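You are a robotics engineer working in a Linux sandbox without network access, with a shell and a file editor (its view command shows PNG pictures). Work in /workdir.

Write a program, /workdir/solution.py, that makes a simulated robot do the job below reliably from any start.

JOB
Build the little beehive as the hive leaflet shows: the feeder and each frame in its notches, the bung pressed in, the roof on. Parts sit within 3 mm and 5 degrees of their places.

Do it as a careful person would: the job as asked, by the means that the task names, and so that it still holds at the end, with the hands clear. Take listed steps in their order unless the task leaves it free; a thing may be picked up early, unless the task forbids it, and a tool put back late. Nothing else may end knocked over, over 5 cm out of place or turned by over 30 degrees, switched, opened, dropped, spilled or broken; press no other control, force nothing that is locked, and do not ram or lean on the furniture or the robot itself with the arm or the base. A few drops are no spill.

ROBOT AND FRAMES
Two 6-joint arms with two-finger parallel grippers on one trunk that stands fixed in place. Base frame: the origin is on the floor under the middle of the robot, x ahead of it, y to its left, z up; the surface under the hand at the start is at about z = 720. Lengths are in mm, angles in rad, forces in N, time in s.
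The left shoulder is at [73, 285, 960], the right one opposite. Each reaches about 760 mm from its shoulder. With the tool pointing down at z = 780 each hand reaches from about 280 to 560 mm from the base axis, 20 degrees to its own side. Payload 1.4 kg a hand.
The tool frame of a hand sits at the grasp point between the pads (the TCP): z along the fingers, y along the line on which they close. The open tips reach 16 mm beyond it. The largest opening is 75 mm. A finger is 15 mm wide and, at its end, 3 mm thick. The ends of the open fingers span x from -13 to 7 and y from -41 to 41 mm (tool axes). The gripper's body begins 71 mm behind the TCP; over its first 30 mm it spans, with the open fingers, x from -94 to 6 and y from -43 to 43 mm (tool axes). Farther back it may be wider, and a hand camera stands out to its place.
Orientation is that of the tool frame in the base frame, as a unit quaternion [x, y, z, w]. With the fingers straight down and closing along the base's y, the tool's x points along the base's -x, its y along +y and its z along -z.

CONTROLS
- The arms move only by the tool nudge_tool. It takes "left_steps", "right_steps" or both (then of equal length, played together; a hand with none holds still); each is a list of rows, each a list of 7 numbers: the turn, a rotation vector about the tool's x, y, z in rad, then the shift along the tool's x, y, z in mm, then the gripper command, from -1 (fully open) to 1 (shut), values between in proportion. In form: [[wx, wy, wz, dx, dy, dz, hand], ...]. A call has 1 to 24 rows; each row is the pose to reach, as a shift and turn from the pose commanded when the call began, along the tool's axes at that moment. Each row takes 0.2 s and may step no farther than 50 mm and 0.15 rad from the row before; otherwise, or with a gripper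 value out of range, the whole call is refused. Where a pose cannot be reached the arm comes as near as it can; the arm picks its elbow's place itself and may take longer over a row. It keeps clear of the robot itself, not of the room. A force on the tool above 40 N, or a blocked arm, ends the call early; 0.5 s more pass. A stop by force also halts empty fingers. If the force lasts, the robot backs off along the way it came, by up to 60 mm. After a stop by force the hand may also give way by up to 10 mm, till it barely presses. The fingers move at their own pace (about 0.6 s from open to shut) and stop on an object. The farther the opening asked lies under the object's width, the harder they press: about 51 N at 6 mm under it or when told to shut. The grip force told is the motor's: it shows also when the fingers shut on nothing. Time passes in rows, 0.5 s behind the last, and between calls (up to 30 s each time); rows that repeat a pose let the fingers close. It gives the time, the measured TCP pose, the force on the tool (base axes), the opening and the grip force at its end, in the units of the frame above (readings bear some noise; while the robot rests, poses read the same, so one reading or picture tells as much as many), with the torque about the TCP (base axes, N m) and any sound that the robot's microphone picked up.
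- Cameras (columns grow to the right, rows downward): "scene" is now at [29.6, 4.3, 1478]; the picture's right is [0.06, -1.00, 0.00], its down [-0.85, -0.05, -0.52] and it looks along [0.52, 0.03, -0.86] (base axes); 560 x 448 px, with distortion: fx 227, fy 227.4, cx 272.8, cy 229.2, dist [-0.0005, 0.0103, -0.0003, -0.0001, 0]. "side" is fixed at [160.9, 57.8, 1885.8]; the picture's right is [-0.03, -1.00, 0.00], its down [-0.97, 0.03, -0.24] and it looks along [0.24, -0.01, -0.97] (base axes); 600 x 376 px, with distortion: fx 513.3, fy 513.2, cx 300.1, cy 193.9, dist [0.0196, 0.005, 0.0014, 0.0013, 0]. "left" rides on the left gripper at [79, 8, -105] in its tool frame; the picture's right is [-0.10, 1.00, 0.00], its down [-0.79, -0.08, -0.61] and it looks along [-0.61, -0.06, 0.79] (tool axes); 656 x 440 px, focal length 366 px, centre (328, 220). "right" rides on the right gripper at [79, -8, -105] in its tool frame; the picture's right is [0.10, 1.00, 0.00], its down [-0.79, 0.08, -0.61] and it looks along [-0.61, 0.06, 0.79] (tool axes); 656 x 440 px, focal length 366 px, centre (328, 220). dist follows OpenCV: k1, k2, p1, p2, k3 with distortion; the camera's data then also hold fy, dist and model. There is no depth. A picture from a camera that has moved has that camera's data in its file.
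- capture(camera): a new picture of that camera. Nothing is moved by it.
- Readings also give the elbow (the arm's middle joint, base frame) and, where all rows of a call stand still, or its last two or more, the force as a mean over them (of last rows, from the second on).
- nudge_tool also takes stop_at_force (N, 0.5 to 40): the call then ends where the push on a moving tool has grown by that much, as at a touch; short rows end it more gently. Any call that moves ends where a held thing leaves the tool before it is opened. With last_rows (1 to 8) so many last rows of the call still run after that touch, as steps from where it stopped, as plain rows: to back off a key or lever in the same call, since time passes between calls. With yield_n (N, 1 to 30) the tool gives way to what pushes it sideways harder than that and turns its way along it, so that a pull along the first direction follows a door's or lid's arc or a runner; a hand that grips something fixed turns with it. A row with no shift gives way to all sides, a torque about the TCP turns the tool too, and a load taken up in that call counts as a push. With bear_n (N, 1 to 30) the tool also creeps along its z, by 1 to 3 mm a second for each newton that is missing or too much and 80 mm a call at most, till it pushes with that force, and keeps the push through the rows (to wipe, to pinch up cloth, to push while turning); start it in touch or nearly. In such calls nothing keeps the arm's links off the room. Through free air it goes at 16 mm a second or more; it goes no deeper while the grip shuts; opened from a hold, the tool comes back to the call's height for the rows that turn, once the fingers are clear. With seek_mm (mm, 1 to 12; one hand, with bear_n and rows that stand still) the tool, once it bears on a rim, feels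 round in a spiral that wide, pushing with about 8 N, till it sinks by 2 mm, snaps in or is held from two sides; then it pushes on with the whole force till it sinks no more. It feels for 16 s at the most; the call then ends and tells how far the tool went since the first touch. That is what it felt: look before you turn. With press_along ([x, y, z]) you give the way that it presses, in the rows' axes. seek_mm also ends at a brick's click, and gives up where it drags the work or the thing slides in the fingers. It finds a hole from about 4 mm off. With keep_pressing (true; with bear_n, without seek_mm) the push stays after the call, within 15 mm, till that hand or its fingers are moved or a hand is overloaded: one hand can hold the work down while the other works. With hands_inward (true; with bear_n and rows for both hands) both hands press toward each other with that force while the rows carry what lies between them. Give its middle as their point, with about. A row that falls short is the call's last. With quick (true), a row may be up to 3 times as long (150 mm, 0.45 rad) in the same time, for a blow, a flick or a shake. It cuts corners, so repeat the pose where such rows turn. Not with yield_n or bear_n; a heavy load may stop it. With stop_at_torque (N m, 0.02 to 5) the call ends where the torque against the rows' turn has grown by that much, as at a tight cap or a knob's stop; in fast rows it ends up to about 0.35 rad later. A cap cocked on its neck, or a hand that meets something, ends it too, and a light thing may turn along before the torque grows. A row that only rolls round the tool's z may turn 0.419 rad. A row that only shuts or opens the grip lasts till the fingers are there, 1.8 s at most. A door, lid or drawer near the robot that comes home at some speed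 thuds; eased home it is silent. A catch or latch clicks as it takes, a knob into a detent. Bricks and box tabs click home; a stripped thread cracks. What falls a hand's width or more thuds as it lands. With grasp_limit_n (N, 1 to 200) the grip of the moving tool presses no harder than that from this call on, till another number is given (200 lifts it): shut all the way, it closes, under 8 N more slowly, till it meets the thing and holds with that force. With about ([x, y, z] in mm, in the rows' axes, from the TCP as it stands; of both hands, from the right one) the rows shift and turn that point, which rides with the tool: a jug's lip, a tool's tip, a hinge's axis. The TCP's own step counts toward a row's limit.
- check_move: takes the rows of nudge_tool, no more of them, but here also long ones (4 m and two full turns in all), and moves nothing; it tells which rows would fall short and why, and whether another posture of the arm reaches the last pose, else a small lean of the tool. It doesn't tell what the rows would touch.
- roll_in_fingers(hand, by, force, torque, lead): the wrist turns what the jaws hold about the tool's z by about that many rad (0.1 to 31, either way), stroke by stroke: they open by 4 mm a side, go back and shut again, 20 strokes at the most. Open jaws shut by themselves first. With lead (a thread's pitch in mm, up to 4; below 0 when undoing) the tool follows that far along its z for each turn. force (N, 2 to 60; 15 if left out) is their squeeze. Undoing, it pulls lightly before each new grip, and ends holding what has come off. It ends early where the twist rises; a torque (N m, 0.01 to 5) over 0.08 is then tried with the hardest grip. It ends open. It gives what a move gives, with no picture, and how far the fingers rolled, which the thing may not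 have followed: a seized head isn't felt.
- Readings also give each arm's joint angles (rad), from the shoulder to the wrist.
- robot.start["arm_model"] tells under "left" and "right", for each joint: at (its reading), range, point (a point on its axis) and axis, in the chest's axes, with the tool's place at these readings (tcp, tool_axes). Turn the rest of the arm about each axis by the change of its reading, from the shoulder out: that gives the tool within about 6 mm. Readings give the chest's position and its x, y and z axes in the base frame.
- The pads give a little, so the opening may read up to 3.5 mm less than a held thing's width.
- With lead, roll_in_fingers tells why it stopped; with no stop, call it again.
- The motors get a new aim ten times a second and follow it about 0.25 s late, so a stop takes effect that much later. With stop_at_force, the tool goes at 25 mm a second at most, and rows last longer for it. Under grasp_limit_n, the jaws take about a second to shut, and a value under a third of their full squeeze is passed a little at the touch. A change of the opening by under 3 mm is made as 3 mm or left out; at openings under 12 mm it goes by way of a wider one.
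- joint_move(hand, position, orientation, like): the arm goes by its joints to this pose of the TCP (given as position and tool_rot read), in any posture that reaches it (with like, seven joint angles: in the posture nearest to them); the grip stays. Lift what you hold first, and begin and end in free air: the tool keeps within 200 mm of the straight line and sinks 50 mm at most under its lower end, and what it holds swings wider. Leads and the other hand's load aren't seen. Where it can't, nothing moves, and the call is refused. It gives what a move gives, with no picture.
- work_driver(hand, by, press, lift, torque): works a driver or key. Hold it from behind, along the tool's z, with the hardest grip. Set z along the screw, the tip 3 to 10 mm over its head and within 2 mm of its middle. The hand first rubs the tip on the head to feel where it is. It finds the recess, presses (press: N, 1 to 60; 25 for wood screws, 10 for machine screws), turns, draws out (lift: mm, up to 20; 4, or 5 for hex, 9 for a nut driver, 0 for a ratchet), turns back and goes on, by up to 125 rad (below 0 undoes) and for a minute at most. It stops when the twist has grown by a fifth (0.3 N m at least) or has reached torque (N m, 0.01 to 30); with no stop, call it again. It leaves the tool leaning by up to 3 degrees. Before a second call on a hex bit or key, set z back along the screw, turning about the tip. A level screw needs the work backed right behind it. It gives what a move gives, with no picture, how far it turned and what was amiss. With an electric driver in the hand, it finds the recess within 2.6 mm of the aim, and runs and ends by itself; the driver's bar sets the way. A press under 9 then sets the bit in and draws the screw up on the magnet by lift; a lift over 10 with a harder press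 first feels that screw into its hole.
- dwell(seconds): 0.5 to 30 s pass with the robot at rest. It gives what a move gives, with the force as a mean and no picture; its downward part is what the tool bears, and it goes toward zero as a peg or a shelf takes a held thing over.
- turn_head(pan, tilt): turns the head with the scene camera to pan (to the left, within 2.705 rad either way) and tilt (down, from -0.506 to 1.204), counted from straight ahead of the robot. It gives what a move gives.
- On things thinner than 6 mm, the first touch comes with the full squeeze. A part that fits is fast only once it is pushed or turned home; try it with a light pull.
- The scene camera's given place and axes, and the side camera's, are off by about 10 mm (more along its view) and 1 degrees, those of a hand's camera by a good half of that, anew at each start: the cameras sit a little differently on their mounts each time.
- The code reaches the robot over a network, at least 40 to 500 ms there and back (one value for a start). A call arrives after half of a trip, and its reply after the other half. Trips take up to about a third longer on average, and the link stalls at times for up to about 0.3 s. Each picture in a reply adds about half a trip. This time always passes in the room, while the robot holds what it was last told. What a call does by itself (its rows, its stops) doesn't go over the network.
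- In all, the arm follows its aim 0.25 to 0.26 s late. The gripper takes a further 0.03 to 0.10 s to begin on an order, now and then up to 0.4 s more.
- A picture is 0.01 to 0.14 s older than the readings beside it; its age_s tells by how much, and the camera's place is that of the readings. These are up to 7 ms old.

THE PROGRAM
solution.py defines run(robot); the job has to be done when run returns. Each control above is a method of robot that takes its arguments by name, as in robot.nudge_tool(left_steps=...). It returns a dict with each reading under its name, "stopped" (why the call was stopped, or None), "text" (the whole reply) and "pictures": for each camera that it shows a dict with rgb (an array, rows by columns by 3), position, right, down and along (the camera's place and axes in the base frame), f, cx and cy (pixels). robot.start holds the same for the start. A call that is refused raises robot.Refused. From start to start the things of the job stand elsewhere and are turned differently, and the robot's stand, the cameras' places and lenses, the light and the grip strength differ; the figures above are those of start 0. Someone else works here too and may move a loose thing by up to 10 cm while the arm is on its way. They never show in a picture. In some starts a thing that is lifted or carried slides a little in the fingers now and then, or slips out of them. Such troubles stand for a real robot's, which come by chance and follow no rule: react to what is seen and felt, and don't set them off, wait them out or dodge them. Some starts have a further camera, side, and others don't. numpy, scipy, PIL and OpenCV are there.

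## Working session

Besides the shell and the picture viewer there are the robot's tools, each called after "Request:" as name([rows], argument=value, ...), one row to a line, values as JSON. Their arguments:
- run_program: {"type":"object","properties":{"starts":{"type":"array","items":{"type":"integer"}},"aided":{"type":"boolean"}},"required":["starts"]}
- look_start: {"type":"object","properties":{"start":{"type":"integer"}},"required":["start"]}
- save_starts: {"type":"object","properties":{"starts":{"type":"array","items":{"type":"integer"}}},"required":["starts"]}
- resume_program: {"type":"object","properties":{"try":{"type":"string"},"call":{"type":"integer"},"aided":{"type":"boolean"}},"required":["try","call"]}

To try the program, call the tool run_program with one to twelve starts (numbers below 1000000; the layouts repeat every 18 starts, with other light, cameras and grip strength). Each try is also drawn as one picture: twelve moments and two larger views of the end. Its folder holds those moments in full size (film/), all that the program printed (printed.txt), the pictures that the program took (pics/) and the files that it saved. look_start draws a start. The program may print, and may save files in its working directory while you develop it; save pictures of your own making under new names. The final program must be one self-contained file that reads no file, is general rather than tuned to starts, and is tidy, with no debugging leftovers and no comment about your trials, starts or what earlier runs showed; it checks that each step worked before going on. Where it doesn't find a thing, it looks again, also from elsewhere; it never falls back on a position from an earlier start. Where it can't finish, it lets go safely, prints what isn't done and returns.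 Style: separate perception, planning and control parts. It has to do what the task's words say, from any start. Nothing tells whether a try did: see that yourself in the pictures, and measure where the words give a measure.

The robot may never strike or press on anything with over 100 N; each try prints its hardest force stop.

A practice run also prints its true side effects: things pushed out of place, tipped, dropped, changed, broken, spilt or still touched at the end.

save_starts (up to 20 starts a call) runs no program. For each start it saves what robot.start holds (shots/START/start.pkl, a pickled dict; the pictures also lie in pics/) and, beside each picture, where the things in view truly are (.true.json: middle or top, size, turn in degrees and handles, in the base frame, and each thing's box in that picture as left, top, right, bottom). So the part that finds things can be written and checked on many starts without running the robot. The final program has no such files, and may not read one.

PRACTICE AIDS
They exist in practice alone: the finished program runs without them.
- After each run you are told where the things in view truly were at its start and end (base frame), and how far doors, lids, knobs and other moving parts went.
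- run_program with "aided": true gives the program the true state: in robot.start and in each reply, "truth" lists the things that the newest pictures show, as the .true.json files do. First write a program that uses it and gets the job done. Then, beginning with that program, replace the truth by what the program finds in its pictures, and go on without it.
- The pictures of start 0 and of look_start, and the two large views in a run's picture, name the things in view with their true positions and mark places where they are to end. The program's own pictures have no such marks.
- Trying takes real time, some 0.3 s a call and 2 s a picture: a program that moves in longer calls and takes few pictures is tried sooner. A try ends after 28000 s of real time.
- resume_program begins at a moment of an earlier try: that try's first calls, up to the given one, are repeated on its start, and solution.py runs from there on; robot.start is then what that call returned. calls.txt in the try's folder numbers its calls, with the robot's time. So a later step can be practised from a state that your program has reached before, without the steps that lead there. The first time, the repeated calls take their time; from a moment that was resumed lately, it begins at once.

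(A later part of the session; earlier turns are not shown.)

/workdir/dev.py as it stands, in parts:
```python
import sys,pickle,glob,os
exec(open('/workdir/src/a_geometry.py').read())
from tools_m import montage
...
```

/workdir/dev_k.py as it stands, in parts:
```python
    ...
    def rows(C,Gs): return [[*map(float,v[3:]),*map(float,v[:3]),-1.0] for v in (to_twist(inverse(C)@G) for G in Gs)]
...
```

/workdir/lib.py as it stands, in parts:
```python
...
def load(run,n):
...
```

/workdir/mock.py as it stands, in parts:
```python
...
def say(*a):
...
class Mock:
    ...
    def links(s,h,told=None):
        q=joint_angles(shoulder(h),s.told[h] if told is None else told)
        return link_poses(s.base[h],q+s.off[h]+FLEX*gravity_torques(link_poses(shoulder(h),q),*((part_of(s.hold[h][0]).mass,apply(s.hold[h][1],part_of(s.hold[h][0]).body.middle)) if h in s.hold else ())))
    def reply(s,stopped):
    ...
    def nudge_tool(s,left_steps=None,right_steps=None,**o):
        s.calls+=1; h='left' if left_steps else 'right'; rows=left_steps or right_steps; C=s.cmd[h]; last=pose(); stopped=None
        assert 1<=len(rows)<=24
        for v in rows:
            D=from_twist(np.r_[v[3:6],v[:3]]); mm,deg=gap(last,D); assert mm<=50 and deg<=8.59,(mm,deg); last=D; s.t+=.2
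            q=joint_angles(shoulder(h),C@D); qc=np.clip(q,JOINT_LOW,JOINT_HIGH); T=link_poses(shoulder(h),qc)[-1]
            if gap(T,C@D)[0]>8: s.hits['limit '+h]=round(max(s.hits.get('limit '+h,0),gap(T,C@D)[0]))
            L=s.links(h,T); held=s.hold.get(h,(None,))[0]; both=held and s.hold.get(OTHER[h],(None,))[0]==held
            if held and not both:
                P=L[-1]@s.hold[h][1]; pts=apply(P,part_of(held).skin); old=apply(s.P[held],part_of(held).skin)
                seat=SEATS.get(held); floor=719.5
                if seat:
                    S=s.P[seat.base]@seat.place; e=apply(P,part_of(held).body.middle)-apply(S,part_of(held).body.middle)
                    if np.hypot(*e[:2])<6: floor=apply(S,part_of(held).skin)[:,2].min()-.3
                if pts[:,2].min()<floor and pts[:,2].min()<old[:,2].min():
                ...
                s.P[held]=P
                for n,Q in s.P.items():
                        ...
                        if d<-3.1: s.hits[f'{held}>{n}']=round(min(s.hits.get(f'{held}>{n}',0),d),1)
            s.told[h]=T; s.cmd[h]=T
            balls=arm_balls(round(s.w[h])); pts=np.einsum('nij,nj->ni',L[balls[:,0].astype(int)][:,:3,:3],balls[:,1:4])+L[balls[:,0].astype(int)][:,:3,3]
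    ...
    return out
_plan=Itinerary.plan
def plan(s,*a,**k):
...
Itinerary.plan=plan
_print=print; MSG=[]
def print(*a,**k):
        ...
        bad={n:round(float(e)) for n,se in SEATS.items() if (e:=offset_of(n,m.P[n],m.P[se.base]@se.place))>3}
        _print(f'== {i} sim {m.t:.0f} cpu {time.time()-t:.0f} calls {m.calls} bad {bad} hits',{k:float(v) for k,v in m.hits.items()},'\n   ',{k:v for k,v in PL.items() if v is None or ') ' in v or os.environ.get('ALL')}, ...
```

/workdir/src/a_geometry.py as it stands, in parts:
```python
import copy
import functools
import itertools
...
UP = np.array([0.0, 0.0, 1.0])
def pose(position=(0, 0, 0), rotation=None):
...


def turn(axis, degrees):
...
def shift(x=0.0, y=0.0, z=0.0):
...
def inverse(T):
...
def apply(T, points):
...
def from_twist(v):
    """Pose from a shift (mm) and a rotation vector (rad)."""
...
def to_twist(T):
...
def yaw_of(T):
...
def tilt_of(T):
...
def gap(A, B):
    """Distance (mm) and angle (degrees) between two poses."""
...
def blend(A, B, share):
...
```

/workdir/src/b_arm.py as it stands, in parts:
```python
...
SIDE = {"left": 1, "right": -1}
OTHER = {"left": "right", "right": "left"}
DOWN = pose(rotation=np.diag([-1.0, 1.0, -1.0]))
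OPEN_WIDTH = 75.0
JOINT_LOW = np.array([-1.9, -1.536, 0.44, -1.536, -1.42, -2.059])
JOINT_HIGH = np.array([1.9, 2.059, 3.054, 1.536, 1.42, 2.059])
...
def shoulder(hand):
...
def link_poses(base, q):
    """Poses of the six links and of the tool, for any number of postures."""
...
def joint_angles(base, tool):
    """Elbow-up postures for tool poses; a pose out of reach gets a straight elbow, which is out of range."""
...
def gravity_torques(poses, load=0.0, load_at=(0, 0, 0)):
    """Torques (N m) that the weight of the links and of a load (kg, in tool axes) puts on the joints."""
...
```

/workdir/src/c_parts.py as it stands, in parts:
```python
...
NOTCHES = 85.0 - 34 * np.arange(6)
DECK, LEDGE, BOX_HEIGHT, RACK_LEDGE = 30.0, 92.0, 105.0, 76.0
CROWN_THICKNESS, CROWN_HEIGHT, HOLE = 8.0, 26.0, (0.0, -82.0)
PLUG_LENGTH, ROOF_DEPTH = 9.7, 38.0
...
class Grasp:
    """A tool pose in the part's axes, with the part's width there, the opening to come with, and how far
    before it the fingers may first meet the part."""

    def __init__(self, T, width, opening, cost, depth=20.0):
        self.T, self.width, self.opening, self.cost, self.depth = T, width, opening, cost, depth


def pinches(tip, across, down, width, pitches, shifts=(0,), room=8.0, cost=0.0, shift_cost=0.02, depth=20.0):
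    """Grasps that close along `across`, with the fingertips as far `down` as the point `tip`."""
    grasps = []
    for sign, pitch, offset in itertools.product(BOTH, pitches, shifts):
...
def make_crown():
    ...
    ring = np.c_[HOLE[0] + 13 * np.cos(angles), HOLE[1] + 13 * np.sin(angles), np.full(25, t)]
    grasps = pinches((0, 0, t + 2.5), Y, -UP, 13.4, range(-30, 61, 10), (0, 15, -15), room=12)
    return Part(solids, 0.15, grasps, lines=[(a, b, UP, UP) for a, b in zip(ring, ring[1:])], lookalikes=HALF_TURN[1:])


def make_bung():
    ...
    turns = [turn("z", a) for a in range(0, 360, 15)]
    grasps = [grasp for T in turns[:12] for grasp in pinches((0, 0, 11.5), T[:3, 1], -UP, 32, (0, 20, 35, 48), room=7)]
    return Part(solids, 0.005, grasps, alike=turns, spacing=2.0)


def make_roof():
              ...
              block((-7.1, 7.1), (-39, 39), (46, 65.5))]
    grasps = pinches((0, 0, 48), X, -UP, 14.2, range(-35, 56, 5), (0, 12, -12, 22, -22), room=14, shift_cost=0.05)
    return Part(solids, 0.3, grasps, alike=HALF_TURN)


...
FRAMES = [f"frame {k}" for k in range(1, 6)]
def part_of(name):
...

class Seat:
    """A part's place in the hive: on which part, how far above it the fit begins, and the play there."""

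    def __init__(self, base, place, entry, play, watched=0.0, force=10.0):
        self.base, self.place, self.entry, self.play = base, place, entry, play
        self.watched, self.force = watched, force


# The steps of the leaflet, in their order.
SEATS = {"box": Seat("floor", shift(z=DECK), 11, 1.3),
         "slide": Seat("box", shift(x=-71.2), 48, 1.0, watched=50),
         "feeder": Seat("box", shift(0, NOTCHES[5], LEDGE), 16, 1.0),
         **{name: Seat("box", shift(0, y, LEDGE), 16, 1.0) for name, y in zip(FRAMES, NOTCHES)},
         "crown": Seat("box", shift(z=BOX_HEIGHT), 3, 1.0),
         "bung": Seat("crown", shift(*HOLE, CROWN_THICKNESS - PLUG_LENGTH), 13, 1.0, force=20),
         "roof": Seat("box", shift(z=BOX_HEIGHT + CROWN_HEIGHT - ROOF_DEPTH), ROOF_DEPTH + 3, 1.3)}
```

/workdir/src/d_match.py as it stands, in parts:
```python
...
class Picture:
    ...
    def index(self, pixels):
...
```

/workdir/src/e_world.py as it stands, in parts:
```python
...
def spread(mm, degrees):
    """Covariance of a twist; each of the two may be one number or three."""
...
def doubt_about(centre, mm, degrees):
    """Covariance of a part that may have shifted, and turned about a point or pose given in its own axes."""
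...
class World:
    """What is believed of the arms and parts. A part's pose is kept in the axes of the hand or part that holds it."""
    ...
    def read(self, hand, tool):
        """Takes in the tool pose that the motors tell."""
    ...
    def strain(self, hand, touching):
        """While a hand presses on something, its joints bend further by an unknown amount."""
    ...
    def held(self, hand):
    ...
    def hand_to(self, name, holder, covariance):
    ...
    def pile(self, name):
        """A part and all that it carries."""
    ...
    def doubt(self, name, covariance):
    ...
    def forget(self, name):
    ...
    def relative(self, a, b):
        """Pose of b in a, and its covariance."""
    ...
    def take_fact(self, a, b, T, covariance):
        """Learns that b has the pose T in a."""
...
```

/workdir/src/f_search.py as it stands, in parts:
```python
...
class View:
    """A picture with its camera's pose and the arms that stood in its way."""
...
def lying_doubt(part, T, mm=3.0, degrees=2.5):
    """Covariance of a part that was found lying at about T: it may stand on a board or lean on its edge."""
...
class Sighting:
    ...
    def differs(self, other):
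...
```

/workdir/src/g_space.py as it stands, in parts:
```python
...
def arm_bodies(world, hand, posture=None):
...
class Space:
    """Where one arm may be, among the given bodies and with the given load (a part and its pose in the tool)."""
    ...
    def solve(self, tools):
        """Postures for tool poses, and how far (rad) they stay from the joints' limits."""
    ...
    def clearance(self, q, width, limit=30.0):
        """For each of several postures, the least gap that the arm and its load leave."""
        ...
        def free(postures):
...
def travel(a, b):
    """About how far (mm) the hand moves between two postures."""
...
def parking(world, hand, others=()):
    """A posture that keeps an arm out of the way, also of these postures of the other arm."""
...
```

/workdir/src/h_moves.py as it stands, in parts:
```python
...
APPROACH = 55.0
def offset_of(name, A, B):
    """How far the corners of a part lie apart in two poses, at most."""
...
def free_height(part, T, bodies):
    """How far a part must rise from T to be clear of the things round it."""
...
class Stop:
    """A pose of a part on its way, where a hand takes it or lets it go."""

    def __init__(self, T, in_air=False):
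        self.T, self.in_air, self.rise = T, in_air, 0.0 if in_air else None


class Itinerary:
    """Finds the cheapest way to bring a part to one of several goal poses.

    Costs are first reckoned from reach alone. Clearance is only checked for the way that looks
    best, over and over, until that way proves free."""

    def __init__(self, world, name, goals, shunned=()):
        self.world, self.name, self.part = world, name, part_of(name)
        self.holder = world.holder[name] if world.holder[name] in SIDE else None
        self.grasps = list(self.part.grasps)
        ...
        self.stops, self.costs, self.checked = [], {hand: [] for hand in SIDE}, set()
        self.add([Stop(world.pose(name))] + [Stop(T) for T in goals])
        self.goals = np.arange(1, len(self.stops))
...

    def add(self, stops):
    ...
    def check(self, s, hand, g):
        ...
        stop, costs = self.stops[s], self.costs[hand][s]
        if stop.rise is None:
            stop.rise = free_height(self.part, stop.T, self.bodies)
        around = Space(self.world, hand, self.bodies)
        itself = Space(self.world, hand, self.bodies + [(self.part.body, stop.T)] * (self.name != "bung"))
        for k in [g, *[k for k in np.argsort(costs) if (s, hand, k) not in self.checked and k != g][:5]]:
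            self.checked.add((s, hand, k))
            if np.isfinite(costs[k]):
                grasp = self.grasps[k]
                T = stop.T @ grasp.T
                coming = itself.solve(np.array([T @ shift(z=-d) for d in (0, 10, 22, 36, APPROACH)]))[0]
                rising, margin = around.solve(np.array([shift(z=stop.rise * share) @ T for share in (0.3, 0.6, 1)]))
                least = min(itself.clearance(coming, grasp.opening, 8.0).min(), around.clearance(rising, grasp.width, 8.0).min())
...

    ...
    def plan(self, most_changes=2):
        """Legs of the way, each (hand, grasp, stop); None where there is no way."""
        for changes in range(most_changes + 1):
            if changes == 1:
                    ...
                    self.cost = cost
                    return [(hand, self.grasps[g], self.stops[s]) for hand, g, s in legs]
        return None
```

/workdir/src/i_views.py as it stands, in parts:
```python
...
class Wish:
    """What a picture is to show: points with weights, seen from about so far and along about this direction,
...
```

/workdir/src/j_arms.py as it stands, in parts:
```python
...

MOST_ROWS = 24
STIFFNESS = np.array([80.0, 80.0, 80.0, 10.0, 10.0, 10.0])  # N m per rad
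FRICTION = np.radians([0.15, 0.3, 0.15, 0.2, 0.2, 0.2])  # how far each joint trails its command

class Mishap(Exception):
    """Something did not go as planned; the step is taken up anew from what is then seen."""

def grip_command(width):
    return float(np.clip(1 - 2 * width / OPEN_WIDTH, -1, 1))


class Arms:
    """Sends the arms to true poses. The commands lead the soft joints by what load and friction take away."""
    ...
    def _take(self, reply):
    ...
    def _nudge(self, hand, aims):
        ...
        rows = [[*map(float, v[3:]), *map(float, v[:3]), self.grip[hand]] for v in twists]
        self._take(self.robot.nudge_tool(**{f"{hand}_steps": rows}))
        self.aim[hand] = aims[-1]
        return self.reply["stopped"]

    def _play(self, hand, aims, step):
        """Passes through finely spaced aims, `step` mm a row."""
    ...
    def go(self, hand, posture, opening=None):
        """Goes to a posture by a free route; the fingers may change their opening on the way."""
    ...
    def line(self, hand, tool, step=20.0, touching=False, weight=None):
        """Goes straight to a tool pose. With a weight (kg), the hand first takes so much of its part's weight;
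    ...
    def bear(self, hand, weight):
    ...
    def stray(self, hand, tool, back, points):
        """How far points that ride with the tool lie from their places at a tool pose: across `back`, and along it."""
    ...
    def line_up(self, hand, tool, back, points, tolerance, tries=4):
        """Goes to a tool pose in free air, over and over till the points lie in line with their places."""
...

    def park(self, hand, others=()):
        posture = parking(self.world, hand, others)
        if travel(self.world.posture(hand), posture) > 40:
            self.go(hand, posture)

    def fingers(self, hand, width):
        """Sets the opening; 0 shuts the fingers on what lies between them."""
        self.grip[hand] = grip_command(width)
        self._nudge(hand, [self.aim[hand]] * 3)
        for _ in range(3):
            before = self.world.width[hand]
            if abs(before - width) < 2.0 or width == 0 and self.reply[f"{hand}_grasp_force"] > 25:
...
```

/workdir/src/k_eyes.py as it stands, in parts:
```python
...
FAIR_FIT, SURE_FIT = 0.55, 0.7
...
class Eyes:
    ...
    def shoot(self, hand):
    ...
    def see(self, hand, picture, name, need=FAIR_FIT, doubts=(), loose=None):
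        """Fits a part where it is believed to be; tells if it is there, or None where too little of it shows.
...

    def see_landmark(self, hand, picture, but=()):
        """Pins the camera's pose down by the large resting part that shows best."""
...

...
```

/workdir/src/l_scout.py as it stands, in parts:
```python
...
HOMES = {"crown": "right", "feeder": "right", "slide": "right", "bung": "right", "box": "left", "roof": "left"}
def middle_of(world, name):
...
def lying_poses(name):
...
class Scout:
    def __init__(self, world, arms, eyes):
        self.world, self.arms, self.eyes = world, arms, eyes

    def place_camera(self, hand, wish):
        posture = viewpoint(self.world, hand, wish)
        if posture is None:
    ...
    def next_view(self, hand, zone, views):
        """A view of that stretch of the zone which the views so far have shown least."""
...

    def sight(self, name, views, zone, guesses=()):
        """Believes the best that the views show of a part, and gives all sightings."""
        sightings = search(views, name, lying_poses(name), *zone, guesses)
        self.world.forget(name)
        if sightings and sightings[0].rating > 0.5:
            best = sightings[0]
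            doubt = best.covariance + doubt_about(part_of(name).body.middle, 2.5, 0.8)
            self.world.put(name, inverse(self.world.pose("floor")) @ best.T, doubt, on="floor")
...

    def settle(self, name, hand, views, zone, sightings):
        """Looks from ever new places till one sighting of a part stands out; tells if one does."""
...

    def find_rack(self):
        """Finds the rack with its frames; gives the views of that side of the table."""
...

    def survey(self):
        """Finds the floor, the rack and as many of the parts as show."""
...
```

View /workdir/v/a.png

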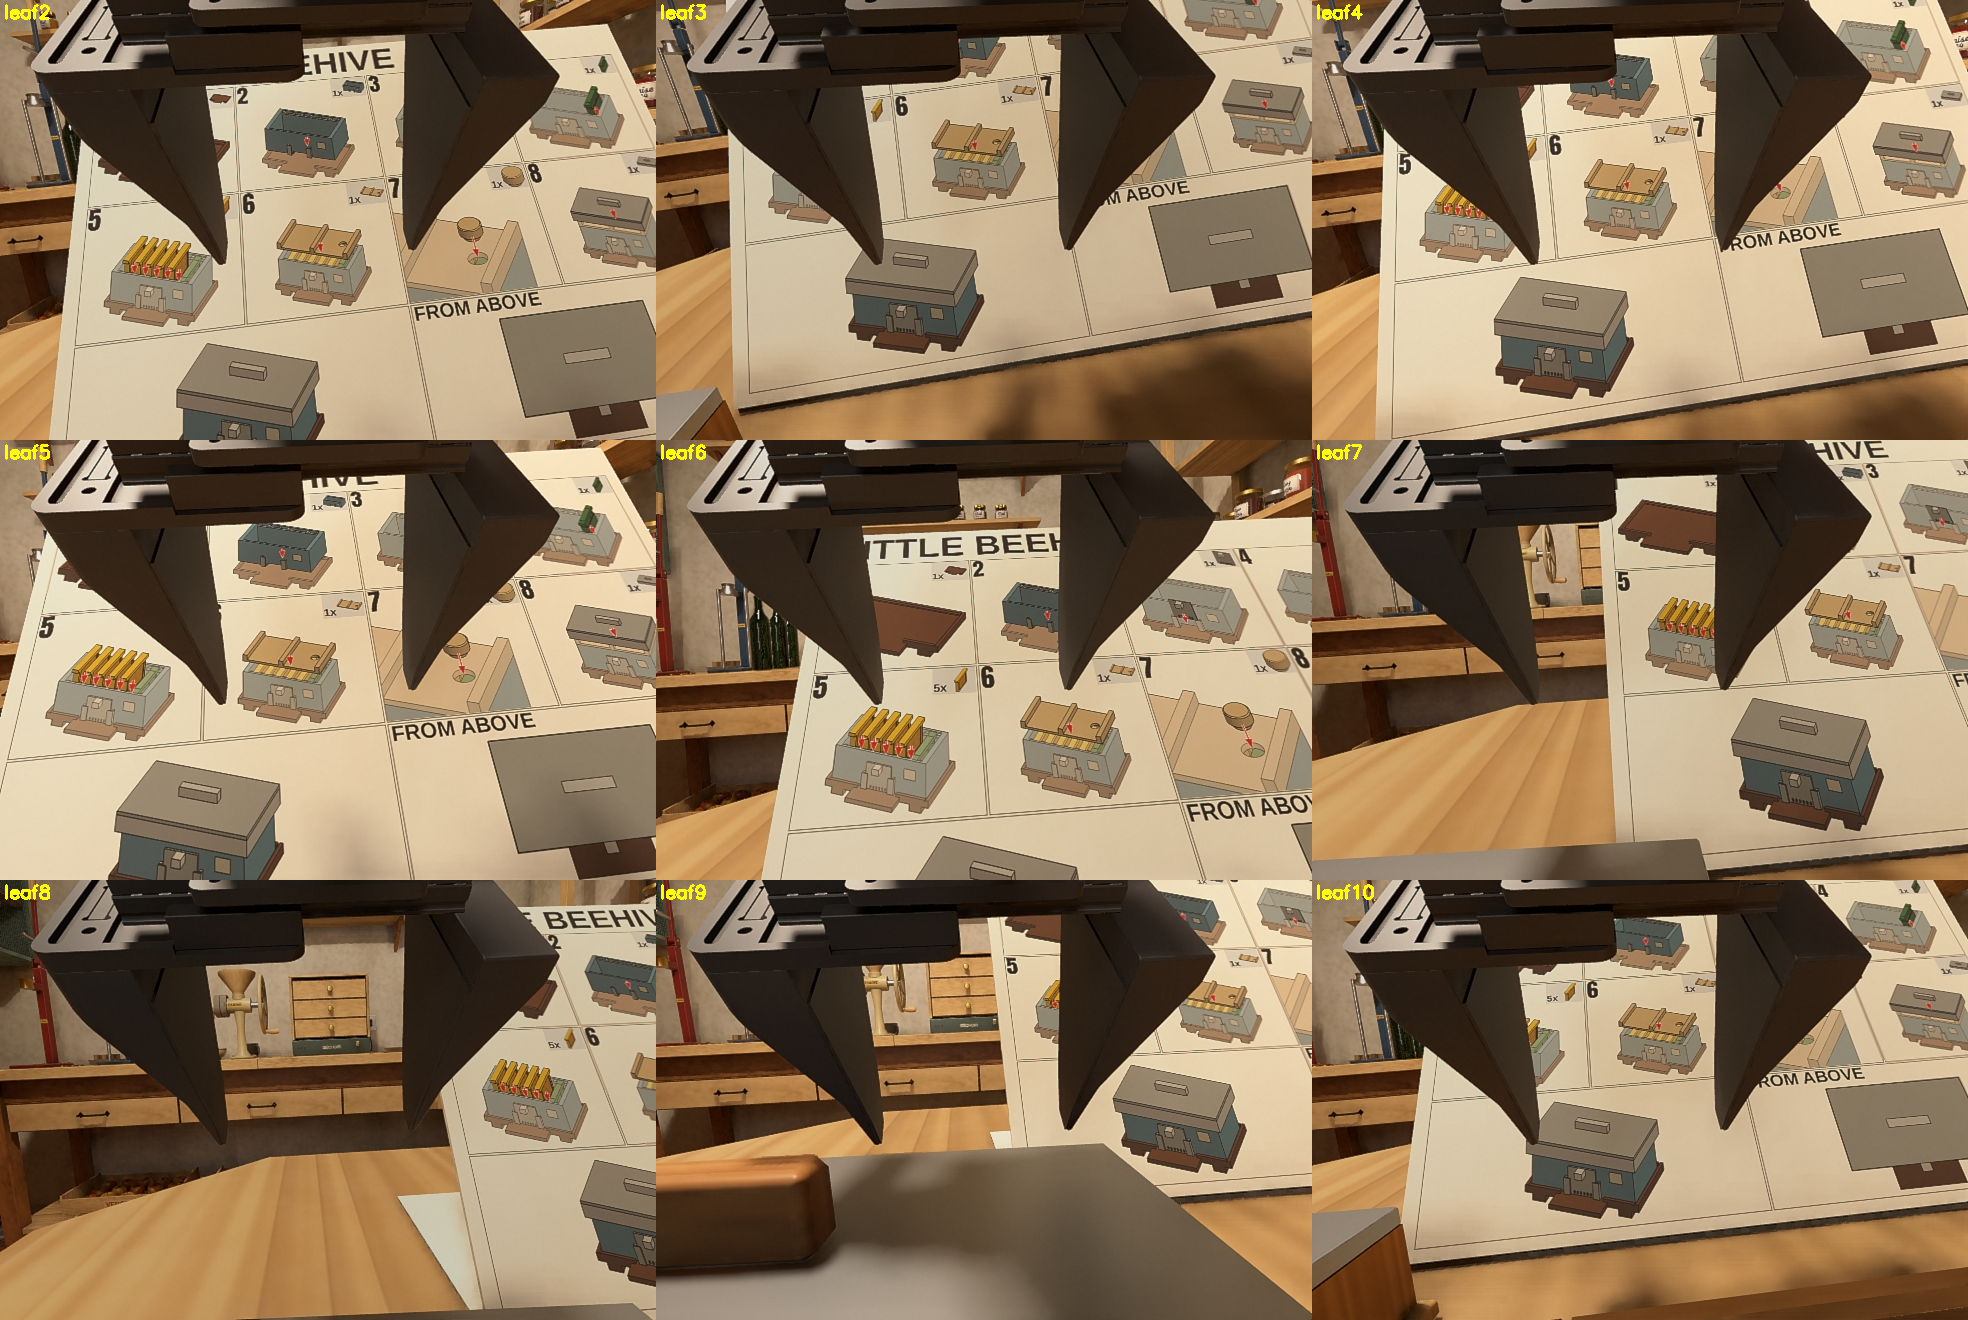

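```bash
cd /workdir && python - <<'EOF'
import re
p='src/c_parts.py'; s=open(p).read()
s=s[:s.index('class Seat:')]+'''class Seat:
    """A part's place on its base, and its way there as offsets from that place: first where it waits, then where
    it is lined up to within the play, then the steps by which it feels its way in. A tight fit goes only so far
    without a press; `watched` is the height that the other hand's camera looks at."""

    def __init__(self, base, place, way, play, watched=0.0, tight=0.0):
        self.base, self.place, self.play, self.watched, self.tight = base, place, play, watched, tight
        self.hover, self.entry, *self.steps = way


def heights(*values):
    return [shift(z=value) for value in values]


ALONG_THE_WALL = [shift(0.7, 0, z) @ turn("y", -1.5) for z in (50, 37)]

# The steps of the leaflet, in their order.
SEATS = {"box": Seat("floor", shift(z=DECK), heights(30, 13, -1), 1.3),
         "slide": Seat("box", shift(x=-71.2), [shift(-16, 0, 60), shift(-5, 0, 52), *ALONG_THE_WALL, *heights(18, -2)], 1.5, 50),
         "feeder": Seat("box", shift(0, NOTCHES[5], LEDGE), heights(98, 17, 5, -2), 1.0),
         **{name: Seat("box", shift(0, y, LEDGE), heights(98, 17, 5, -2), 1.0) for name, y in zip(FRAMES, NOTCHES)},
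         "crown": Seat("box", shift(z=BOX_HEIGHT), heights(22, 4, -1.5), 1.0),
         "bung": Seat("crown", shift(*HOLE, CROWN_THICKNESS - PLUG_LENGTH), heights(36, 14, 3), 1.0, tight=7.0),
         "roof": Seat("box", shift(z=BOX_HEIGHT + CROWN_HEIGHT - ROOF_DEPTH), heights(60, 43, 30, 15, 3, -2), 1.3)}
'''
s=s.replace('''    """A tool pose in the part's axes, with the part's width there, the opening to come with, and how far
    before it the fingers may first meet the part."""

    def __init__(self, T, width, opening, cost, depth=20.0):
        self.T, self.width, self.opening, self.cost, self.depth = T, width, opening, cost, depth
''','''    """A tool pose in the part's axes, with the part's width there, the opening to come with, and how far
    before it the fingers may first meet the part. Fingers that come askew turn the part as they shut."""

    def __init__(self, T, width, opening, cost, depth=20.0, askew=0):
        self.T, self.width, self.opening, self.cost, self.depth = T, width, opening, cost, depth
        self.askew, self.coming = askew, turn("z", askew) @ T

    def turned(self, degrees):
        return Grasp(self.T, self.width, OPEN_WIDTH, self.cost, self.depth + 10, degrees) if degrees else self
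''')
s=s.replace('range(-30, 61, 10), (0, 15, -15), room=12)','range(-30, 71, 10), (0, 15, -15, 30, -30, 45, -45), room=12,\n                     shift_cost=0.04)')
s=s.replace('(0, 20, 35, 48), room=7)','(0, 20, 35, 45, 55), room=7)')
s=s.replace('range(-35, 56, 5), (0, 12, -12, 22, -22), room=14, shift_cost=0.05)','range(-35, 86, 10), (0, 12, -12, 24, -24, 34, -34), room=12,\n                     shift_cost=0.08)')
open(p,'w').write(s)

p='src/h_moves.py'; s=open(p).read()
s=s.replace('''    """A pose of a part on its way, where a hand takes it or lets it go."""

    def __init__(self, T, in_air=False):
        self.T, self.in_air, self.rise = T, in_air, 0.0 if in_air else None
''','''    """A pose of a part on its way, where a hand takes it or lets it go, and the pose near it that is clear of all."""

    def __init__(self, T, clear=None, in_air=False):
        self.T, self.clear, self.in_air = T, T if in_air else clear, in_air
''')
s=s.replace('''    """Finds the cheapest way to bring a part to one of several goal poses.

    Costs are first reckoned from reach alone. Clearance is only checked for the way that looks
    best, over and over, until that way proves free."""

    def __init__(self, world, name, goals, shunned=()):
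        self.world, self.name, self.part = world, name, part_of(name)
''','''    """Finds the cheapest way to bring a part to one of several goals; the first grasp may come askew.

    Costs are first reckoned from reach alone. Clearance is only checked for the way that looks
    best, over and over, until that way proves free."""

    def __init__(self, world, name, goals, askew=0, shunned=()):
        self.world, self.name, self.part, self.askew = world, name, part_of(name), askew
''')
s=s.replace('''self.add([Stop(world.pose(name))] + [Stop(T) for T in goals])''','''self.add([Stop(world.pose(name) @ turn("z", askew)), *goals])''')
s=s.replace('''        if stop.rise is None:
            stop.rise = free_height(self.part, stop.T, self.bodies)
        around = Space(self.world, hand, self.bodies)
        itself = Space(self.world, hand, self.bodies + [(self.part.body, stop.T)] * (self.name != "bung"))
''','''        if stop.clear is None:
            stop.clear = shift(z=free_height(self.part, stop.T, self.bodies)) @ stop.T
        askew = 0 if s else self.askew
        around = Space(self.world, hand, self.bodies)
        itself = Space(self.world, hand, self.bodies + [(self.part.body, stop.T @ turn("z", -askew))] * (self.name != "bung"))
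''')
s=s.replace('''                grasp = self.grasps[k]
                T = stop.T @ grasp.T
''','''                grasp = self.grasps[k].turned(askew)
                T = stop.T @ grasp.T
''')
s=s.replace('''np.array([shift(z=stop.rise * share) @ T for share in (0.3, 0.6, 1)]))''','''np.array([blend(stop.T, stop.clear, t) for t in (0.3, 0.6, 1)]) @ grasp.T)''')
s=s.replace('''                    return [(hand, self.grasps[g], self.stops[s]) for hand, g, s in legs]
        return None
''','''                    return [Leg(hand, self.grasps[g].turned(0 if k else self.askew), self.stops[start], self.stops[s])
                            for k, ((hand, g, s), start) in enumerate(zip(legs, [0] + [s for _, _, s in legs]))]
        return None


def plan_legs(world, name, shunned=()):
    """The legs of a part's way to its seat; None where there is no way."""
    seat = SEATS[name]
    place = world.pose(seat.base) @ seat.place
    goals = [Stop(place @ T, place @ seat.hover @ T) for T in part_of(name).alike]
    turnable = name in ("crown", "roof") and world.holder[name] not in SIDE
    for askew in (0, 15, -15, 30, -30, 42, -42) if turnable else (0,):
        legs = Itinerary(world, name, goals, askew, shunned).plan()
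        if legs:
            return legs
    return None
''')
s=s.replace('''        """Legs of the way, each (hand, grasp, stop); None where there is no way."""
''','')
s=s.replace('''class Itinerary:''','''Leg = collections.namedtuple("Leg", "hand grasp start end")


class Itinerary:''')
open(p,'w').write(s)
p='src/a_geometry.py'; s=open(p).read()
s=s.replace('import copy\n','import collections\n'); open(p,'w').write(s)
p='src/j_arms.py'; s=open(p).read()
s=s.replace('''        self._take(self.robot.nudge_tool(**{f"{hand}_steps": rows}))
''','''        try:
            self._take(self.robot.nudge_tool(**{f"{hand}_steps": rows}))
        except self.robot.Refused as refusal:
            raise Mishap(f"a move of the {hand} arm was refused: {refusal}")
''')
s=s.replace('''    def park(self, hand, others=()):
        posture = parking(self.world, hand, others)
        if travel(self.world.posture(hand), posture) > 40:
            self.go(hand, posture)
''','''    def park(self, hand, others=()):
        posture = parking(self.world, hand, others)
        if travel(self.world.posture(hand), posture) > 40:
            self.go(hand, posture)

    def make_way(self, hand, others):
        """Parks an arm if it is in the way of these postures of the other."""
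        space = Space(self.world, OTHER[hand], arm_bodies(self.world, hand))
        if space.clearance(others, OPEN_WIDTH, 60.0).min() < 55:
            self.park(hand, others)
''')
open(p,'w').write(s)
EOF
grep -n "copy\." src/*.py
cat > src/m_hands.py <<'EOF'
# ======================================================================================
# Control III: taking, passing on and fitting parts
# ======================================================================================

FINGERTIPS = np.array([(x, y, 15.0) for x in (-10, 5) for y in (-15, 15)])
BLOCKED = 4.5  # mm that a hand stays behind its goal when something is in its way
TOUCH = 0.15  # kg with which a part is held against its seat
PRESSES = (1.2, 2.0, 2.0, 2.7, 2.7)  # kg with which a tight part is pressed home


class Handler:
    def __init__(self, world, arms, eyes, scout):
        self.world, self.arms, self.eyes, self.scout = world, arms, eyes, scout

    def go_to(self, hand, tool, opening=None):
        posture, margin = Space.now(self.world, hand).solve(tool)
        if margin < -0.05:
            raise Mishap(f"the {hand} arm cannot reach its goal")
        self.arms.go(hand, posture, opening)

    def tool_for(self, name, T):
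        """The pose of the hand that brings its part to T."""
        return T @ inverse(self.world.value[name])

    def back_off(self, hand):
        self.arms.line(hand, self.world.pose(hand) @ shift(z=-APPROACH))

    # ---- taking

    def confirm(self, hand, name):
        """Looks at a part once more before it is taken; tells if it still lies where it was believed to."""
        world, before = self.world, self.world.pose(name)
        picture = self.eyes.shoot(hand)
        self.eyes.see_landmark(hand, picture, [name])
        if world.holder[name] in SIDE:
            if not self.eyes.see_held(hand, picture, name):
                raise Mishap(f"the {name} is not seen in the other hand")
            return True
        world.doubt(name, doubt_about(part_of(name).body.middle, 1.5, 1.0))
        if not self.eyes.see(hand, picture, name, SURE_FIT, [lying_doubt(part_of(name), before, 5, 5)]):
            views, zone = [View(world, hand, picture)], around(middle_of(world, name), 130)
            sightings = search(views, name, lying_poses(name), *zone, [before])
            if not sightings or sightings[0].rating < 0.5 or offset_of(name, sightings[0].T, before) > 6:
                self.scout.believe(name, sightings)
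                self.scout.settle(name, hand, views, zone, sightings)
                return False
            self.eyes.see(hand, picture, name, 0.45)
        return offset_of(name, world.pose(name), before) < 12

    def take(self, hand, name, grasp):
        """Grips a part; tells if it did, or if the part was found elsewhere and a new plan is needed."""
        world, arms, giver = self.world, self.arms, self.world.holder[name]
        self.go_to(hand, world.pose(name) @ grasp.coming @ shift(z=-APPROACH), grasp.opening)
        if abs(world.width[hand] - grasp.opening) > 2.5:
            arms.fingers(hand, grasp.opening)
        if not self.confirm(hand, name):
            return False
        tool = world.pose(name) @ grasp.coming
        back = -tool[:3, 2]
        arms.line_up(hand, tool @ shift(z=-min(grasp.depth + 4, APPROACH - 6)), back, FINGERTIPS, 2.0)
        for left in np.arange(0, grasp.depth - 5, 16)[::-1]:
            arms.line(hand, tool @ shift(z=-left), step=7.0, touching=True)
            if arms.stray(hand, tool, back, FINGERTIPS)[1] > left + BLOCKED + 1:
                self.back_off(hand)
                raise Mishap(f"the {hand} fingers met something on their way to the {name}")
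        arms.line_up(hand, tool, back, FINGERTIPS, 2.0, tries=2)
        arms.fingers(hand, 0)
        if grasp.askew:
            world.put(name, world.pose(name) @ turn("z", grasp.askew), doubt_about(grasp.T, 6, 3))
        if not -4.5 < world.width[hand] - grasp.width < 3.5:
            arms.fingers(hand, grasp.opening)
            self.back_off(hand)
            world.doubt(name, doubt_about(grasp.T, 5, 5))
            raise Mishap(f"the {hand} fingers did not close on the {name} as they should")
        if giver in SIDE:
            arms.bear(giver, 0.0)
        world.hand_to(name, hand, doubt_about(grasp.T, (0.7, 4, 0.7), (4, 1.5, 4)))
        world.take_fact(hand, name, inverse(grasp.T), doubt_about(grasp.T, (20, 0.7, 20), (1, 20, 1)))
        if giver in SIDE:
            arms.bear(hand, part_of(name).mass)
            arms.fingers(giver, min(world.width[giver] + 20, OPEN_WIDTH))
            self.back_off(giver)
        return True

    def check_load(self, hand, base=None):
        """Feels and looks how the held part lies in the fingers now, and where its base is."""
        name = self.world.held(hand)
        if self.world.width[hand] < EMPTY:
            raise Mishap(f"the {name} has slipped out of the {hand} hand")
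        picture = self.eyes.shoot(hand)
        base_seen = base and self.eyes.see_base(hand, picture, base)
        if self.eyes.see_held(hand, picture, name) is False:
            raise Mishap(f"the {name} is not seen in the {hand} hand")
        return base_seen

    def lift(self, hand, rise):
        """Takes the held part's weight and moves it by `rise`, out from among the things round it."""
        mass = part_of(self.world.held(hand)).mass
        self.arms.line(hand, pose(rise) @ self.world.pose(hand), step=14.0, weight=mass)
        self.check_load(hand)

    # ---- letting go

    def release(self, hand, opening, holder, doubt):
        world = self.world
        self.arms.bear(hand, 0.0)
        world.hand_to(world.held(hand), holder, doubt)
        self.arms.fingers(hand, opening)
        world.strain(hand, False)
        self.back_off(hand)

    def set_down(self, hand, grasp, stop):
        """Puts the held part down on the way, to be taken anew."""
        name = self.world.held(hand)
        self.go_to(hand, self.tool_for(name, stop.clear))
        self.check_load(hand)
        self.arms.line(hand, self.tool_for(name, shift(z=8) @ stop.T))
        self.arms.line(hand, self.tool_for(name, shift(z=-2) @ stop.T), step=5.0, touching=True)
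        self.arms.bear(hand, -TOUCH)
        self.release(hand, grasp.opening, None, doubt_about(part_of(name).body.middle, 2, 2))

    # ---- fitting

    def post_watcher(self, hand, name, tools):
        """Sets the free hand's camera where it sees the held part and its seat together; tells if it could."""
        world, seat, watcher = self.world, SEATS[name], OTHER[hand]
        body, place = part_of(name).body, world.pose(seat.base) @ seat.place
        corners = itertools.product(*np.c_[body.low, body.high][:2], (seat.watched - 25, seat.watched + 40))
        postures = Space(world, hand, ()).solve(np.array(tools))[0]
        wish = Wish(apply(place, np.array(list(corners))), 150 + body.radius, (0.7, 0.5 * SIDE[hand], -0.6),
                    world.pile("floor") + [name], avoid=[body for q in postures for body in arm_bodies(world, hand, q)])
        try:
            self.scout.place_camera(watcher, wish)
        except Mishap:
            return False
        return True

    def look_at_seat(self, hand, watched):
        name = self.world.held(hand)
        base = SEATS[name].base
        seen = [self.check_load(hand, base)]
        if watched:
            picture = self.eyes.shoot(OTHER[hand])
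            seen.append(self.eyes.see_base(OTHER[hand], picture, base))
            self.eyes.see(OTHER[hand], picture, name)
        if False in seen and True not in seen:
            raise Astray(f"the {base} is not where it was")

    def feel_way_in(self, hand, tools, points):
        """Moves through tool poses that may bring a touch; tells if nothing blocked the way."""
        for tool in tools:
            self.arms.line(hand, tool, step=6.0, touching=True)
            if self.arms.stray(hand, tool, UP, points)[1] > BLOCKED + 2 * (tool is tools[-1]):
                return False
        return True

    def install(self, hand, grasp, stop):
        """Brings the held part into its place and lets it go there; tells if the other hand's camera watched."""
        world, arms, name = self.world, self.arms, self.world.held(hand)
        seat, part = SEATS[name], part_of(name)
        facing = inverse(world.pose(seat.base) @ seat.place) @ stop.T

        def tool(offset):
            return self.tool_for(name, world.pose(seat.base) @ seat.place @ offset @ facing)

        def corners():
            return apply(world.value[name], part.body.corners)

        def sits(across, height):
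            self.look_at_seat(hand, watched)
            return np.all(np.less(misfit(world, name), (across, height)))

        self.go_to(hand, tool(seat.hover))
        watched = self.post_watcher(hand, name, [tool(pose()), tool(pose()) @ shift(z=-APPROACH - 15), tool(seat.hover)])
        self.look_at_seat(hand, watched)
        arms.line_up(hand, tool(seat.hover), UP, corners(), 3.5)
        for _ in range(8):
            world.strain(hand, False)
            arms.line(hand, tool(seat.entry), step=14.0, weight=part.mass)
            self.look_at_seat(hand, watched)
            arms.line_up(hand, tool(seat.entry), UP, corners(), seat.play)
            if not self.feel_way_in(hand, [tool(step) for step in seat.steps], corners()):
                continue
            arms.bear(hand, -TOUCH)
            world.strain(hand, True)
            if seat.tight and sits(2.5, seat.tight + 2):
                for weight in (*PRESSES, TOUCH):
                    arms.bear(hand, -weight)
            if sits(2.0, 2.5):
                self.release(hand, grasp.opening, seat.base, doubt_about(part.body.middle, 1.2, 1.0))
                return watched
        world.strain(hand, False)
        arms.line(hand, tool(seat.entry), step=14.0, weight=part.mass)
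        arms.line(hand, tool(seat.hover))
        raise Mishap(f"the {name} did not go into its place")
EOF
cat > src/n_job.py <<'EOF'
# ======================================================================================
# The job
# ======================================================================================

MOST_MISHAPS, MOST_STEPS = 4, 16


class Builder:
    def __init__(self, robot):
        self.world = World()
        self.arms, self.eyes = Arms(robot, self.world), Eyes(robot, self.world)
        self.scout = Scout(self.world, self.arms, self.eyes)
        self.handler = Handler(self.world, self.arms, self.eyes, self.scout)

    def advance(self, name):
        """Plans the part's way from where it is now, and does the next thing on it; tells if that was the last."""
        world, handler = self.world, self.handler
        if name not in world.holder:
            self.scout.find(name)
        legs = plan_legs(world, name)
        if legs is None:
            raise Mishap(f"the {name} is out of reach")
        hand, grasp, start, end = legs[0]
        tools = np.array([start.T, end.T, end.clear]) @ grasp.T
        self.arms.make_way(OTHER[hand], Space(world, hand, ()).solve(np.vstack([tools, tools @ shift(z=-APPROACH)]))[0])
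        if world.holder[name] != hand:
            if handler.take(hand, name, grasp):
                handler.lift(hand, start.clear[:3, 3] - start.T[:3, 3])
        elif len(legs) == 1:
            watched = handler.install(hand, grasp, end)
            return self.inspect([hand] + [OTHER[hand]] * watched, name)
        elif end.in_air:
            handler.go_to(hand, end.T @ grasp.T)
            handler.check_load(hand)
            if handler.take(legs[1].hand, name, legs[1].grasp):
                handler.check_load(legs[1].hand)
        else:
            handler.set_down(hand, grasp, end)
        return False

    def inspect(self, hands, name):
        """Tells if a part is seen to sit in its place."""
        seen = False
        for hand in hands:
            picture = self.eyes.shoot(hand)
            self.eyes.see_base(hand, picture, SEATS[name].base)
            seen |= bool(self.eyes.see(hand, picture, name, doubts=[doubt_about(part_of(name).body.middle, 4, 4)]))
        return seen and max(misfit(self.world, name)) < 2.5

    def recover(self, mishap):
        """Brings the beliefs in line with what went wrong."""
        world = self.world
        for hand in SIDE:
            world.strain(hand, False)
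            if world.held(hand):
                self.arms.fingers(hand, 0)
                if world.width[hand] < EMPTY:
                    self.scout.lose(world.held(hand))
                    world.bear(hand, 0.0)
            if not world.held(hand):
                self.arms.park(hand)

    def fit(self, name):
        mishaps = 0
        for _ in range(MOST_STEPS):
            try:
                if self.advance(name):
                    return True
            except Mishap as mishap:
                print(mishap)
                mishaps += 1
                if mishaps == MOST_MISHAPS:
                    break
                self.recover(mishap)
        return False


def run(robot):
    builder = Builder(robot)
    builder.scout.survey()
    for name in SEATS:
        if not builder.fit(name):
            print("Not done:", name)
            break
    for hand in SIDE:
        builder.arms.park(hand)
EOF
python - <<'EOF'
p='/workdir/src/j_arms.py'; s=open(p).read()
s=s.replace('''def grip_command''','''class Astray(Mishap):
    """The hive is not where it was believed to be."""


def grip_command''')
s=s.replace('MOST_ROWS = 24\n','MOST_ROWS = 24\nEMPTY = 4.0  # fingers that shut to less than this hold nothing\n')
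open(p,'w').write(s)
p='/workdir/src/k_eyes.py'; s=open(p).read()
s=s.replace('''    def see_landmark(''','''    def see_held(self, hand, picture, name):
        """Fits a held part, which may have slid between the pads or swung about them."""
        grip = inverse(self.world.value[name])
        little, *more = (doubt_about(grip, (mm, 0.1, mm), (0.2, degrees, 0.2)) for mm, degrees in ((1, 1.5), (5, 8), (12, 20)))
        self.world.doubt(name, little)
        return self.see(hand, picture, name, 0.5, more)

    def see_base(self, hand, picture, name):
        """Fits a part of the hive; the crown lies loose on the box, and the floor on the table."""
        loose = name if name == "crown" else "floor"
        self.world.doubt(loose, spread((0.3, 0.3, 0), (0, 0, 0.1)))
        return self.see(hand, picture, name, FAIR_FIT, [spread((5, 5, 0), (0, 0, 2))], loose)

    def see_landmark(''')
open(p,'w').write(s)
p='/workdir/src/l_scout.py'; s=open(p).read()
s=s.replace('''    def sight(self, name, views, zone, guesses=()):
        """Believes the best that the views show of a part, and gives all sightings."""
        sightings = search(views, name, lying_poses(name), *zone, guesses)
        self.world.forget(name)
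''','''    def sight(self, name, views, zone, guesses=()):
        return self.believe(name, search(views, name, lying_poses(name), *zone, guesses))

    def believe(self, name, sightings):
        """Believes the best of a part's sightings, if it is any good; gives them all."""
        self.world.forget(name)
''')
s=s.replace('''        self.world, self.arms, self.eyes = world, arms, eyes

    def place_camera''','''        self.world, self.arms, self.eyes = world, arms, eyes
        self.last_seen = {}

    def place_camera''')
s=s.replace('''    def find_rack(self):''','''    def lose(self, name):
        self.last_seen[name] = middle_of(self.world, name)
        self.world.forget(name)

    def find(self, name):
        """Looks for a part round where it was last seen, then all over the table."""
        home = HOMES.get(name, "right")
        places = [(hand, self.zone(hand)) for hand in (home, OTHER[home])]
        if name in self.last_seen:
            point = self.last_seen[name]
            places.insert(0, ("left" if point[1] > 0 else "right", around(point, 140)))
        for hand, zone in places:
            self.arms.park(OTHER[hand])
            views = [self.next_view(hand, zone, [])]
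            views.append(self.next_view(hand, zone, views))
            if self.settle(name, hand, views, zone, self.sight(name, views, zone)):
                return
        raise Mishap(f"the {name} is not to be seen")

    def find_rack(self):''')
open(p,'w').write(s)
EOF
cat > dev_rec.py <<'EOF'
# ---- development only: records every picture with the belief before it, and logs the steps
import pickle, time as _time, resource, traceback
_LOG=open('log.txt','w'); _TR=open('trace.txt','w'); _N=[0]; _T0=_time.time(); _R=[None]; _CALLS=[]
np.set_printoptions(precision=1,suppress=True,linewidth=200)
DEG=np.array([1,1,1,57.3,57.3,57.3])
_print=print
def log(*a): _print(*a,file=_LOG,flush=True)
def print(*a): log('PRINT',*a); _print(*a)
class _Rec:
    def __init__(s,r): s.r=r; s.start=r.start; s.calls=0; s.t=0; s.Refused=r.Refused; _R[0]=s; s.cmd={h:pose(r.start[h+'_position'],Rotation.from_quat(r.start[h+'_tool_rot']).as_matrix()) for h in SIDE}
    def capture(s,**k):
        s.calls+=1; s.last=s.r.capture(**k); return s.last
    def __getattr__(s,n):
        def f(**k):
            s.calls+=1; r=getattr(s.r,n)(**k); s.t=r.get('t',s.t)
            extra=[l for l in r['text'].split('\n') if not l.startswith(('t:','left','right','chest','head')) and l.strip()]
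            extra=[l[:130] for l in extra if not l.startswith('stopped')]
            if r.get('stopped') or extra: log('  NOTE',s.calls,(r['stopped'] or '')[:130],extra,r['left_force'],r['right_force'])
            for h in SIDE:
                if h+'_steps' in k:
                    M=pose(r[h+'_position'],Rotation.from_quat(r[h+'_tool_rot']).as_matrix()); v=k[h+'_steps'][-1]
                    s.cmd[h]=s.cmd[h]@from_twist(np.r_[v[3:6],v[:3]]) if not r.get('stopped') else M
                    C=s.cmd[h]; w=s.world; _CALLS.append((s.calls,h,C,M,w.held(h),w.load[h],np.array(r[h+'_force']),np.array(r[h+'_wrist_torque'])))
                    _print(s.calls,h[0],len(k[h+'_steps']),'t%.1f'%s.t,M[:3,3],'lead',C[:3,3]-M[:3,3],np.degrees(Rotation.from_matrix(C[:3,:3]@M[:3,:3].T).as_rotvec()),'F',np.array(r[h+'_force']),'w',r[h+'_width'],r[h+'_grasp_force'],'STOP'*bool(r.get('stopped')),file=_TR,flush=True)
            return r
        return f
def _wrap(c,n,post):
    f=getattr(c,n)
    def g(self,*a,**k):
        r=f(self,*a,**k); post(self,r,*a,**k); return r
    setattr(c,n,g)
def _shot(self,p,hand):
    _N[0]+=1; r=self.robot.last; d=dict(r['pictures'][hand]); d['rgb']=cv2.imencode('.png',d['rgb'])[1]
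    pickle.dump(dict(hand=hand,world=self.world.__dict__,data=d,truth=r.get('truth')),open('s%03d.pkl'%_N[0],'wb'))
    log('shot',_N[0],hand,'call',self.robot.calls,'t %.0f real %.0f cpu %.0f mem %d'%(self.robot.t,_time.time()-_T0,_time.process_time(),resource.getrusage(0).ru_maxrss/1000))
_wrap(Eyes,'shoot',_shot)
_wrap(Builder,'__init__',lambda s,r,robot: setattr(robot,'world',s.world))
_fit=fit_body; _M=[]
def fit_body(p,b,T,*a,**k): m=_fit(p,b,T,*a,**k); _M.append((m,T)); del _M[:-4]; return m
_see=Eyes.see
def _see2(s,h,p,n,*a,**k):
    _M.clear(); r=_see(s,h,p,n,*a,**k); m,T=max(_M,key=lambda x:x[0].score-.04*(x is not _M[0]))
    log('   see',n,r,'/'.join('%.2f'%x[0].score for x in _M),'n%d'%m.count,to_twist(inverse(T)@m.T)*DEG); return r
Eyes.see=_see2
_wrap(Eyes,'spot',lambda s,r,h,p,n,*a: log('   spot',n,r))
_search=search
def search(views,n,*a,**k):
    R=_search(views,n,*a,**k); log('  search',n,*['%.2f:%.0f(%d,%d,%d|%d/%d)'%(x.rating,x.weight,*apply(x.T,part_of(n).body.middle),yaw_of(x.T),tilt_of(x.T)) for x in R[:1]+[x for x in R if x.differs(R[0])][:2]]); return R
_pl=plan_legs
def plan_legs(w,n,*a,**k):
    L=_pl(w,n,*a,**k); log('PLAN',n,L and ['%s%s w%d t%d a%d @%s'%(l.hand[0],'~'*l.end.in_air,l.grasp.width,tilt_of(l.end.T@l.grasp.T@DOWN),l.grasp.askew,(l.grasp.T@shift(z=8))[:3,3].round()) for l in L]); return L
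_wrap(Arms,'fingers',lambda s,r,h,w,**k: log('  fingers',h,'%.0f'%w,s.world.width[h],s.reply[h+'_grasp_force'],s.reply[h+'_force']))
_wrap(Arms,'line_up',lambda s,r,h,T,b,P,*a,**k: log('  line_up',np.array(s.stray(h,T,b,P)),'call',s.robot.calls))
_wrap(Arms,'go',lambda s,r,h,q,*a: log('  go',h,s.world.pose(h)[:3,3],'call',s.robot.calls))
_wrap(Arms,'bear',lambda s,r,h,kg: log('  bear',kg,s.world.pose(h)[:3,3],s.reply[h+'_force'],'call',s.robot.calls))
_wrap(Handler,'feel_way_in',lambda s,r,h,T,P: log('  feel',r,np.array(s.arms.stray(h,T[-1],UP,P)),s.arms.reply[h+'_force'],'call',s.arms.robot.calls))
_mis=misfit
def misfit(w,n):
    r=_mis(w,n); T,C=w.relative(SEATS[n].base,n); log('  misfit',n,np.array(r),'sd',np.sqrt(np.diag(C))*DEG,T[:3,3]); return r
_run=run
def run(robot):
    try: _run(_Rec(robot))
    except Exception: log(traceback.format_exc()); _print('CRASH')
    pickle.dump(_CALLS,open('calls.pkl','wb'))
EOF
python - <<'EOF'
p='/workdir/mock.py'; s=open(p).read()
s=s.replace('''q=joint_angles(shoulder(h),C@D); qc=np.clip(q,JOINT_LOW,JOINT_HIGH); T=link_poses(shoulder(h),qc)[-1]
            if gap(T,C@D)[0]>8: s.hits['limit '+h]=round(max(s.hits.get('limit '+h,0),gap(T,C@D)[0]))
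''','''q=joint_angles(shoulder(h),C@D); qc=np.clip(q,JOINT_LOW,JOINT_HIGH); T=link_poses(shoulder(h),qc)[-1]; s.cmd[h]=T
            if gap(T,C@D)[0]>8: s.hits['limit '+h]=round(max(s.hits.get('limit '+h,0),gap(T,C@D)[0]))
            LL=link_poses(shoulder(h),qc); ld=s.world.load[h]; T=link_poses(shoulder(h),qc+(gravity_torques(LL,*ld)-gravity_torques(LL))/STIFFNESS+s.rng.normal(size=6)*.001-np.clip(qc-joint_angles(shoulder(h),s.told[h]),-FRICTION,FRICTION)*(v is rows[-1]))[-1]
''')
s=s.replace("s.told[h]=T; s.cmd[h]=T","s.told[h]=T")
s=s.replace("*((part_of(s.hold[h][0]).mass,apply(s.hold[h][1],part_of(s.hold[h][0]).body.middle)) if h in s.hold else ())","*(s.world.load[h] if hasattr(s,'world') else ())")
s=s[:s.index('_plan=Itinerary.plan')]+'''_plan=plan_legs
def plan_legs(w,n,*a,**k):
    t=time.time(); L=_plan(w,n,*a,**k); txt=L and ' '.join('%s%s(w%d t%d%s)'%(l.hand[0],'~'*l.end.in_air,l.grasp.width,tilt_of(l.end.T@l.grasp.T@DOWN),' a%d'%l.grasp.askew if l.grasp.askew else '') for l in L)
    say('PLAN',n,txt,'%.1fs'%(time.time()-t)); PL.setdefault(n,txt); return L
_bi=Builder.__init__
def bi(s,r): _bi(s,r); r.world=s.world
Builder.__init__=bi
'''+s[s.index('_print=print; MSG'):]
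s=s.replace("') ' in v or","') ' in v or ' a' in v or")
open(p,'w').write(s)
EOF
export OMP_NUM_THREADS=1 OPENBLAS_NUM_THREADS=1; (timeout 500 python mock.py 0,3 > v/m0.txt 2>&1 &  timeout 500 python mock.py 7,13 > v/m1.txt 2>&1; wait); cat v/m0.txt v/m1.txt
```

```text
== 0 sim 367 cpu 12 calls 420 bad {'box': 1007, 'slide': 1189, 'feeder': 1213, 'frame 1': 837, 'frame 2': 887, 'frame 3': 939, 'frame 4': 993, 'frame 5': 1047, 'crown': 1286, 'bung': 289, 'roof': 729} hits {'box>floor': -9.7} 
    {} 
    ['the box did not go into its place', 'Not done: box']
== 3 sim 313 cpu 10 calls 377 bad {'box': 980, 'slide': 1118, 'feeder': 1086, 'frame 1': 810, 'frame 2': 864, 'frame 3': 919, 'frame 4': 974, 'frame 5': 1030, 'crown': 1232, 'bung': 295, 'roof': 730} hits {'box>floor': -4.7} 
    {} 
    ['the box did not go into its place', 'Not done: box']
== 7 sim 323 cpu 11 calls 383 bad {'box': 743, 'slide': 983, 'feeder': 1057, 'frame 1': 725, 'frame 2': 763, 'frame 3': 801, 'frame 4': 841, 'frame 5': 881, 'crown': 1048, 'bung': 261, 'roof': 683} hits {'box>floor': -5.4} 
    {} 
    ['the box did not go into its place', 'Not done: box']
== 13 sim 292 cpu 9 calls 354 bad {'box': 636, 'slide': 861, 'feeder': 779, 'frame 1': 592, 'frame 2': 632, 'frame 3': 674, 'frame 4': 716, 'frame 5': 758, 'crown': 930, 'bung': 121, 'roof': 654} hits {'box>floor': -4.7} 
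    {} 
    ['the box did not go into its place', 'Not done: box']
```

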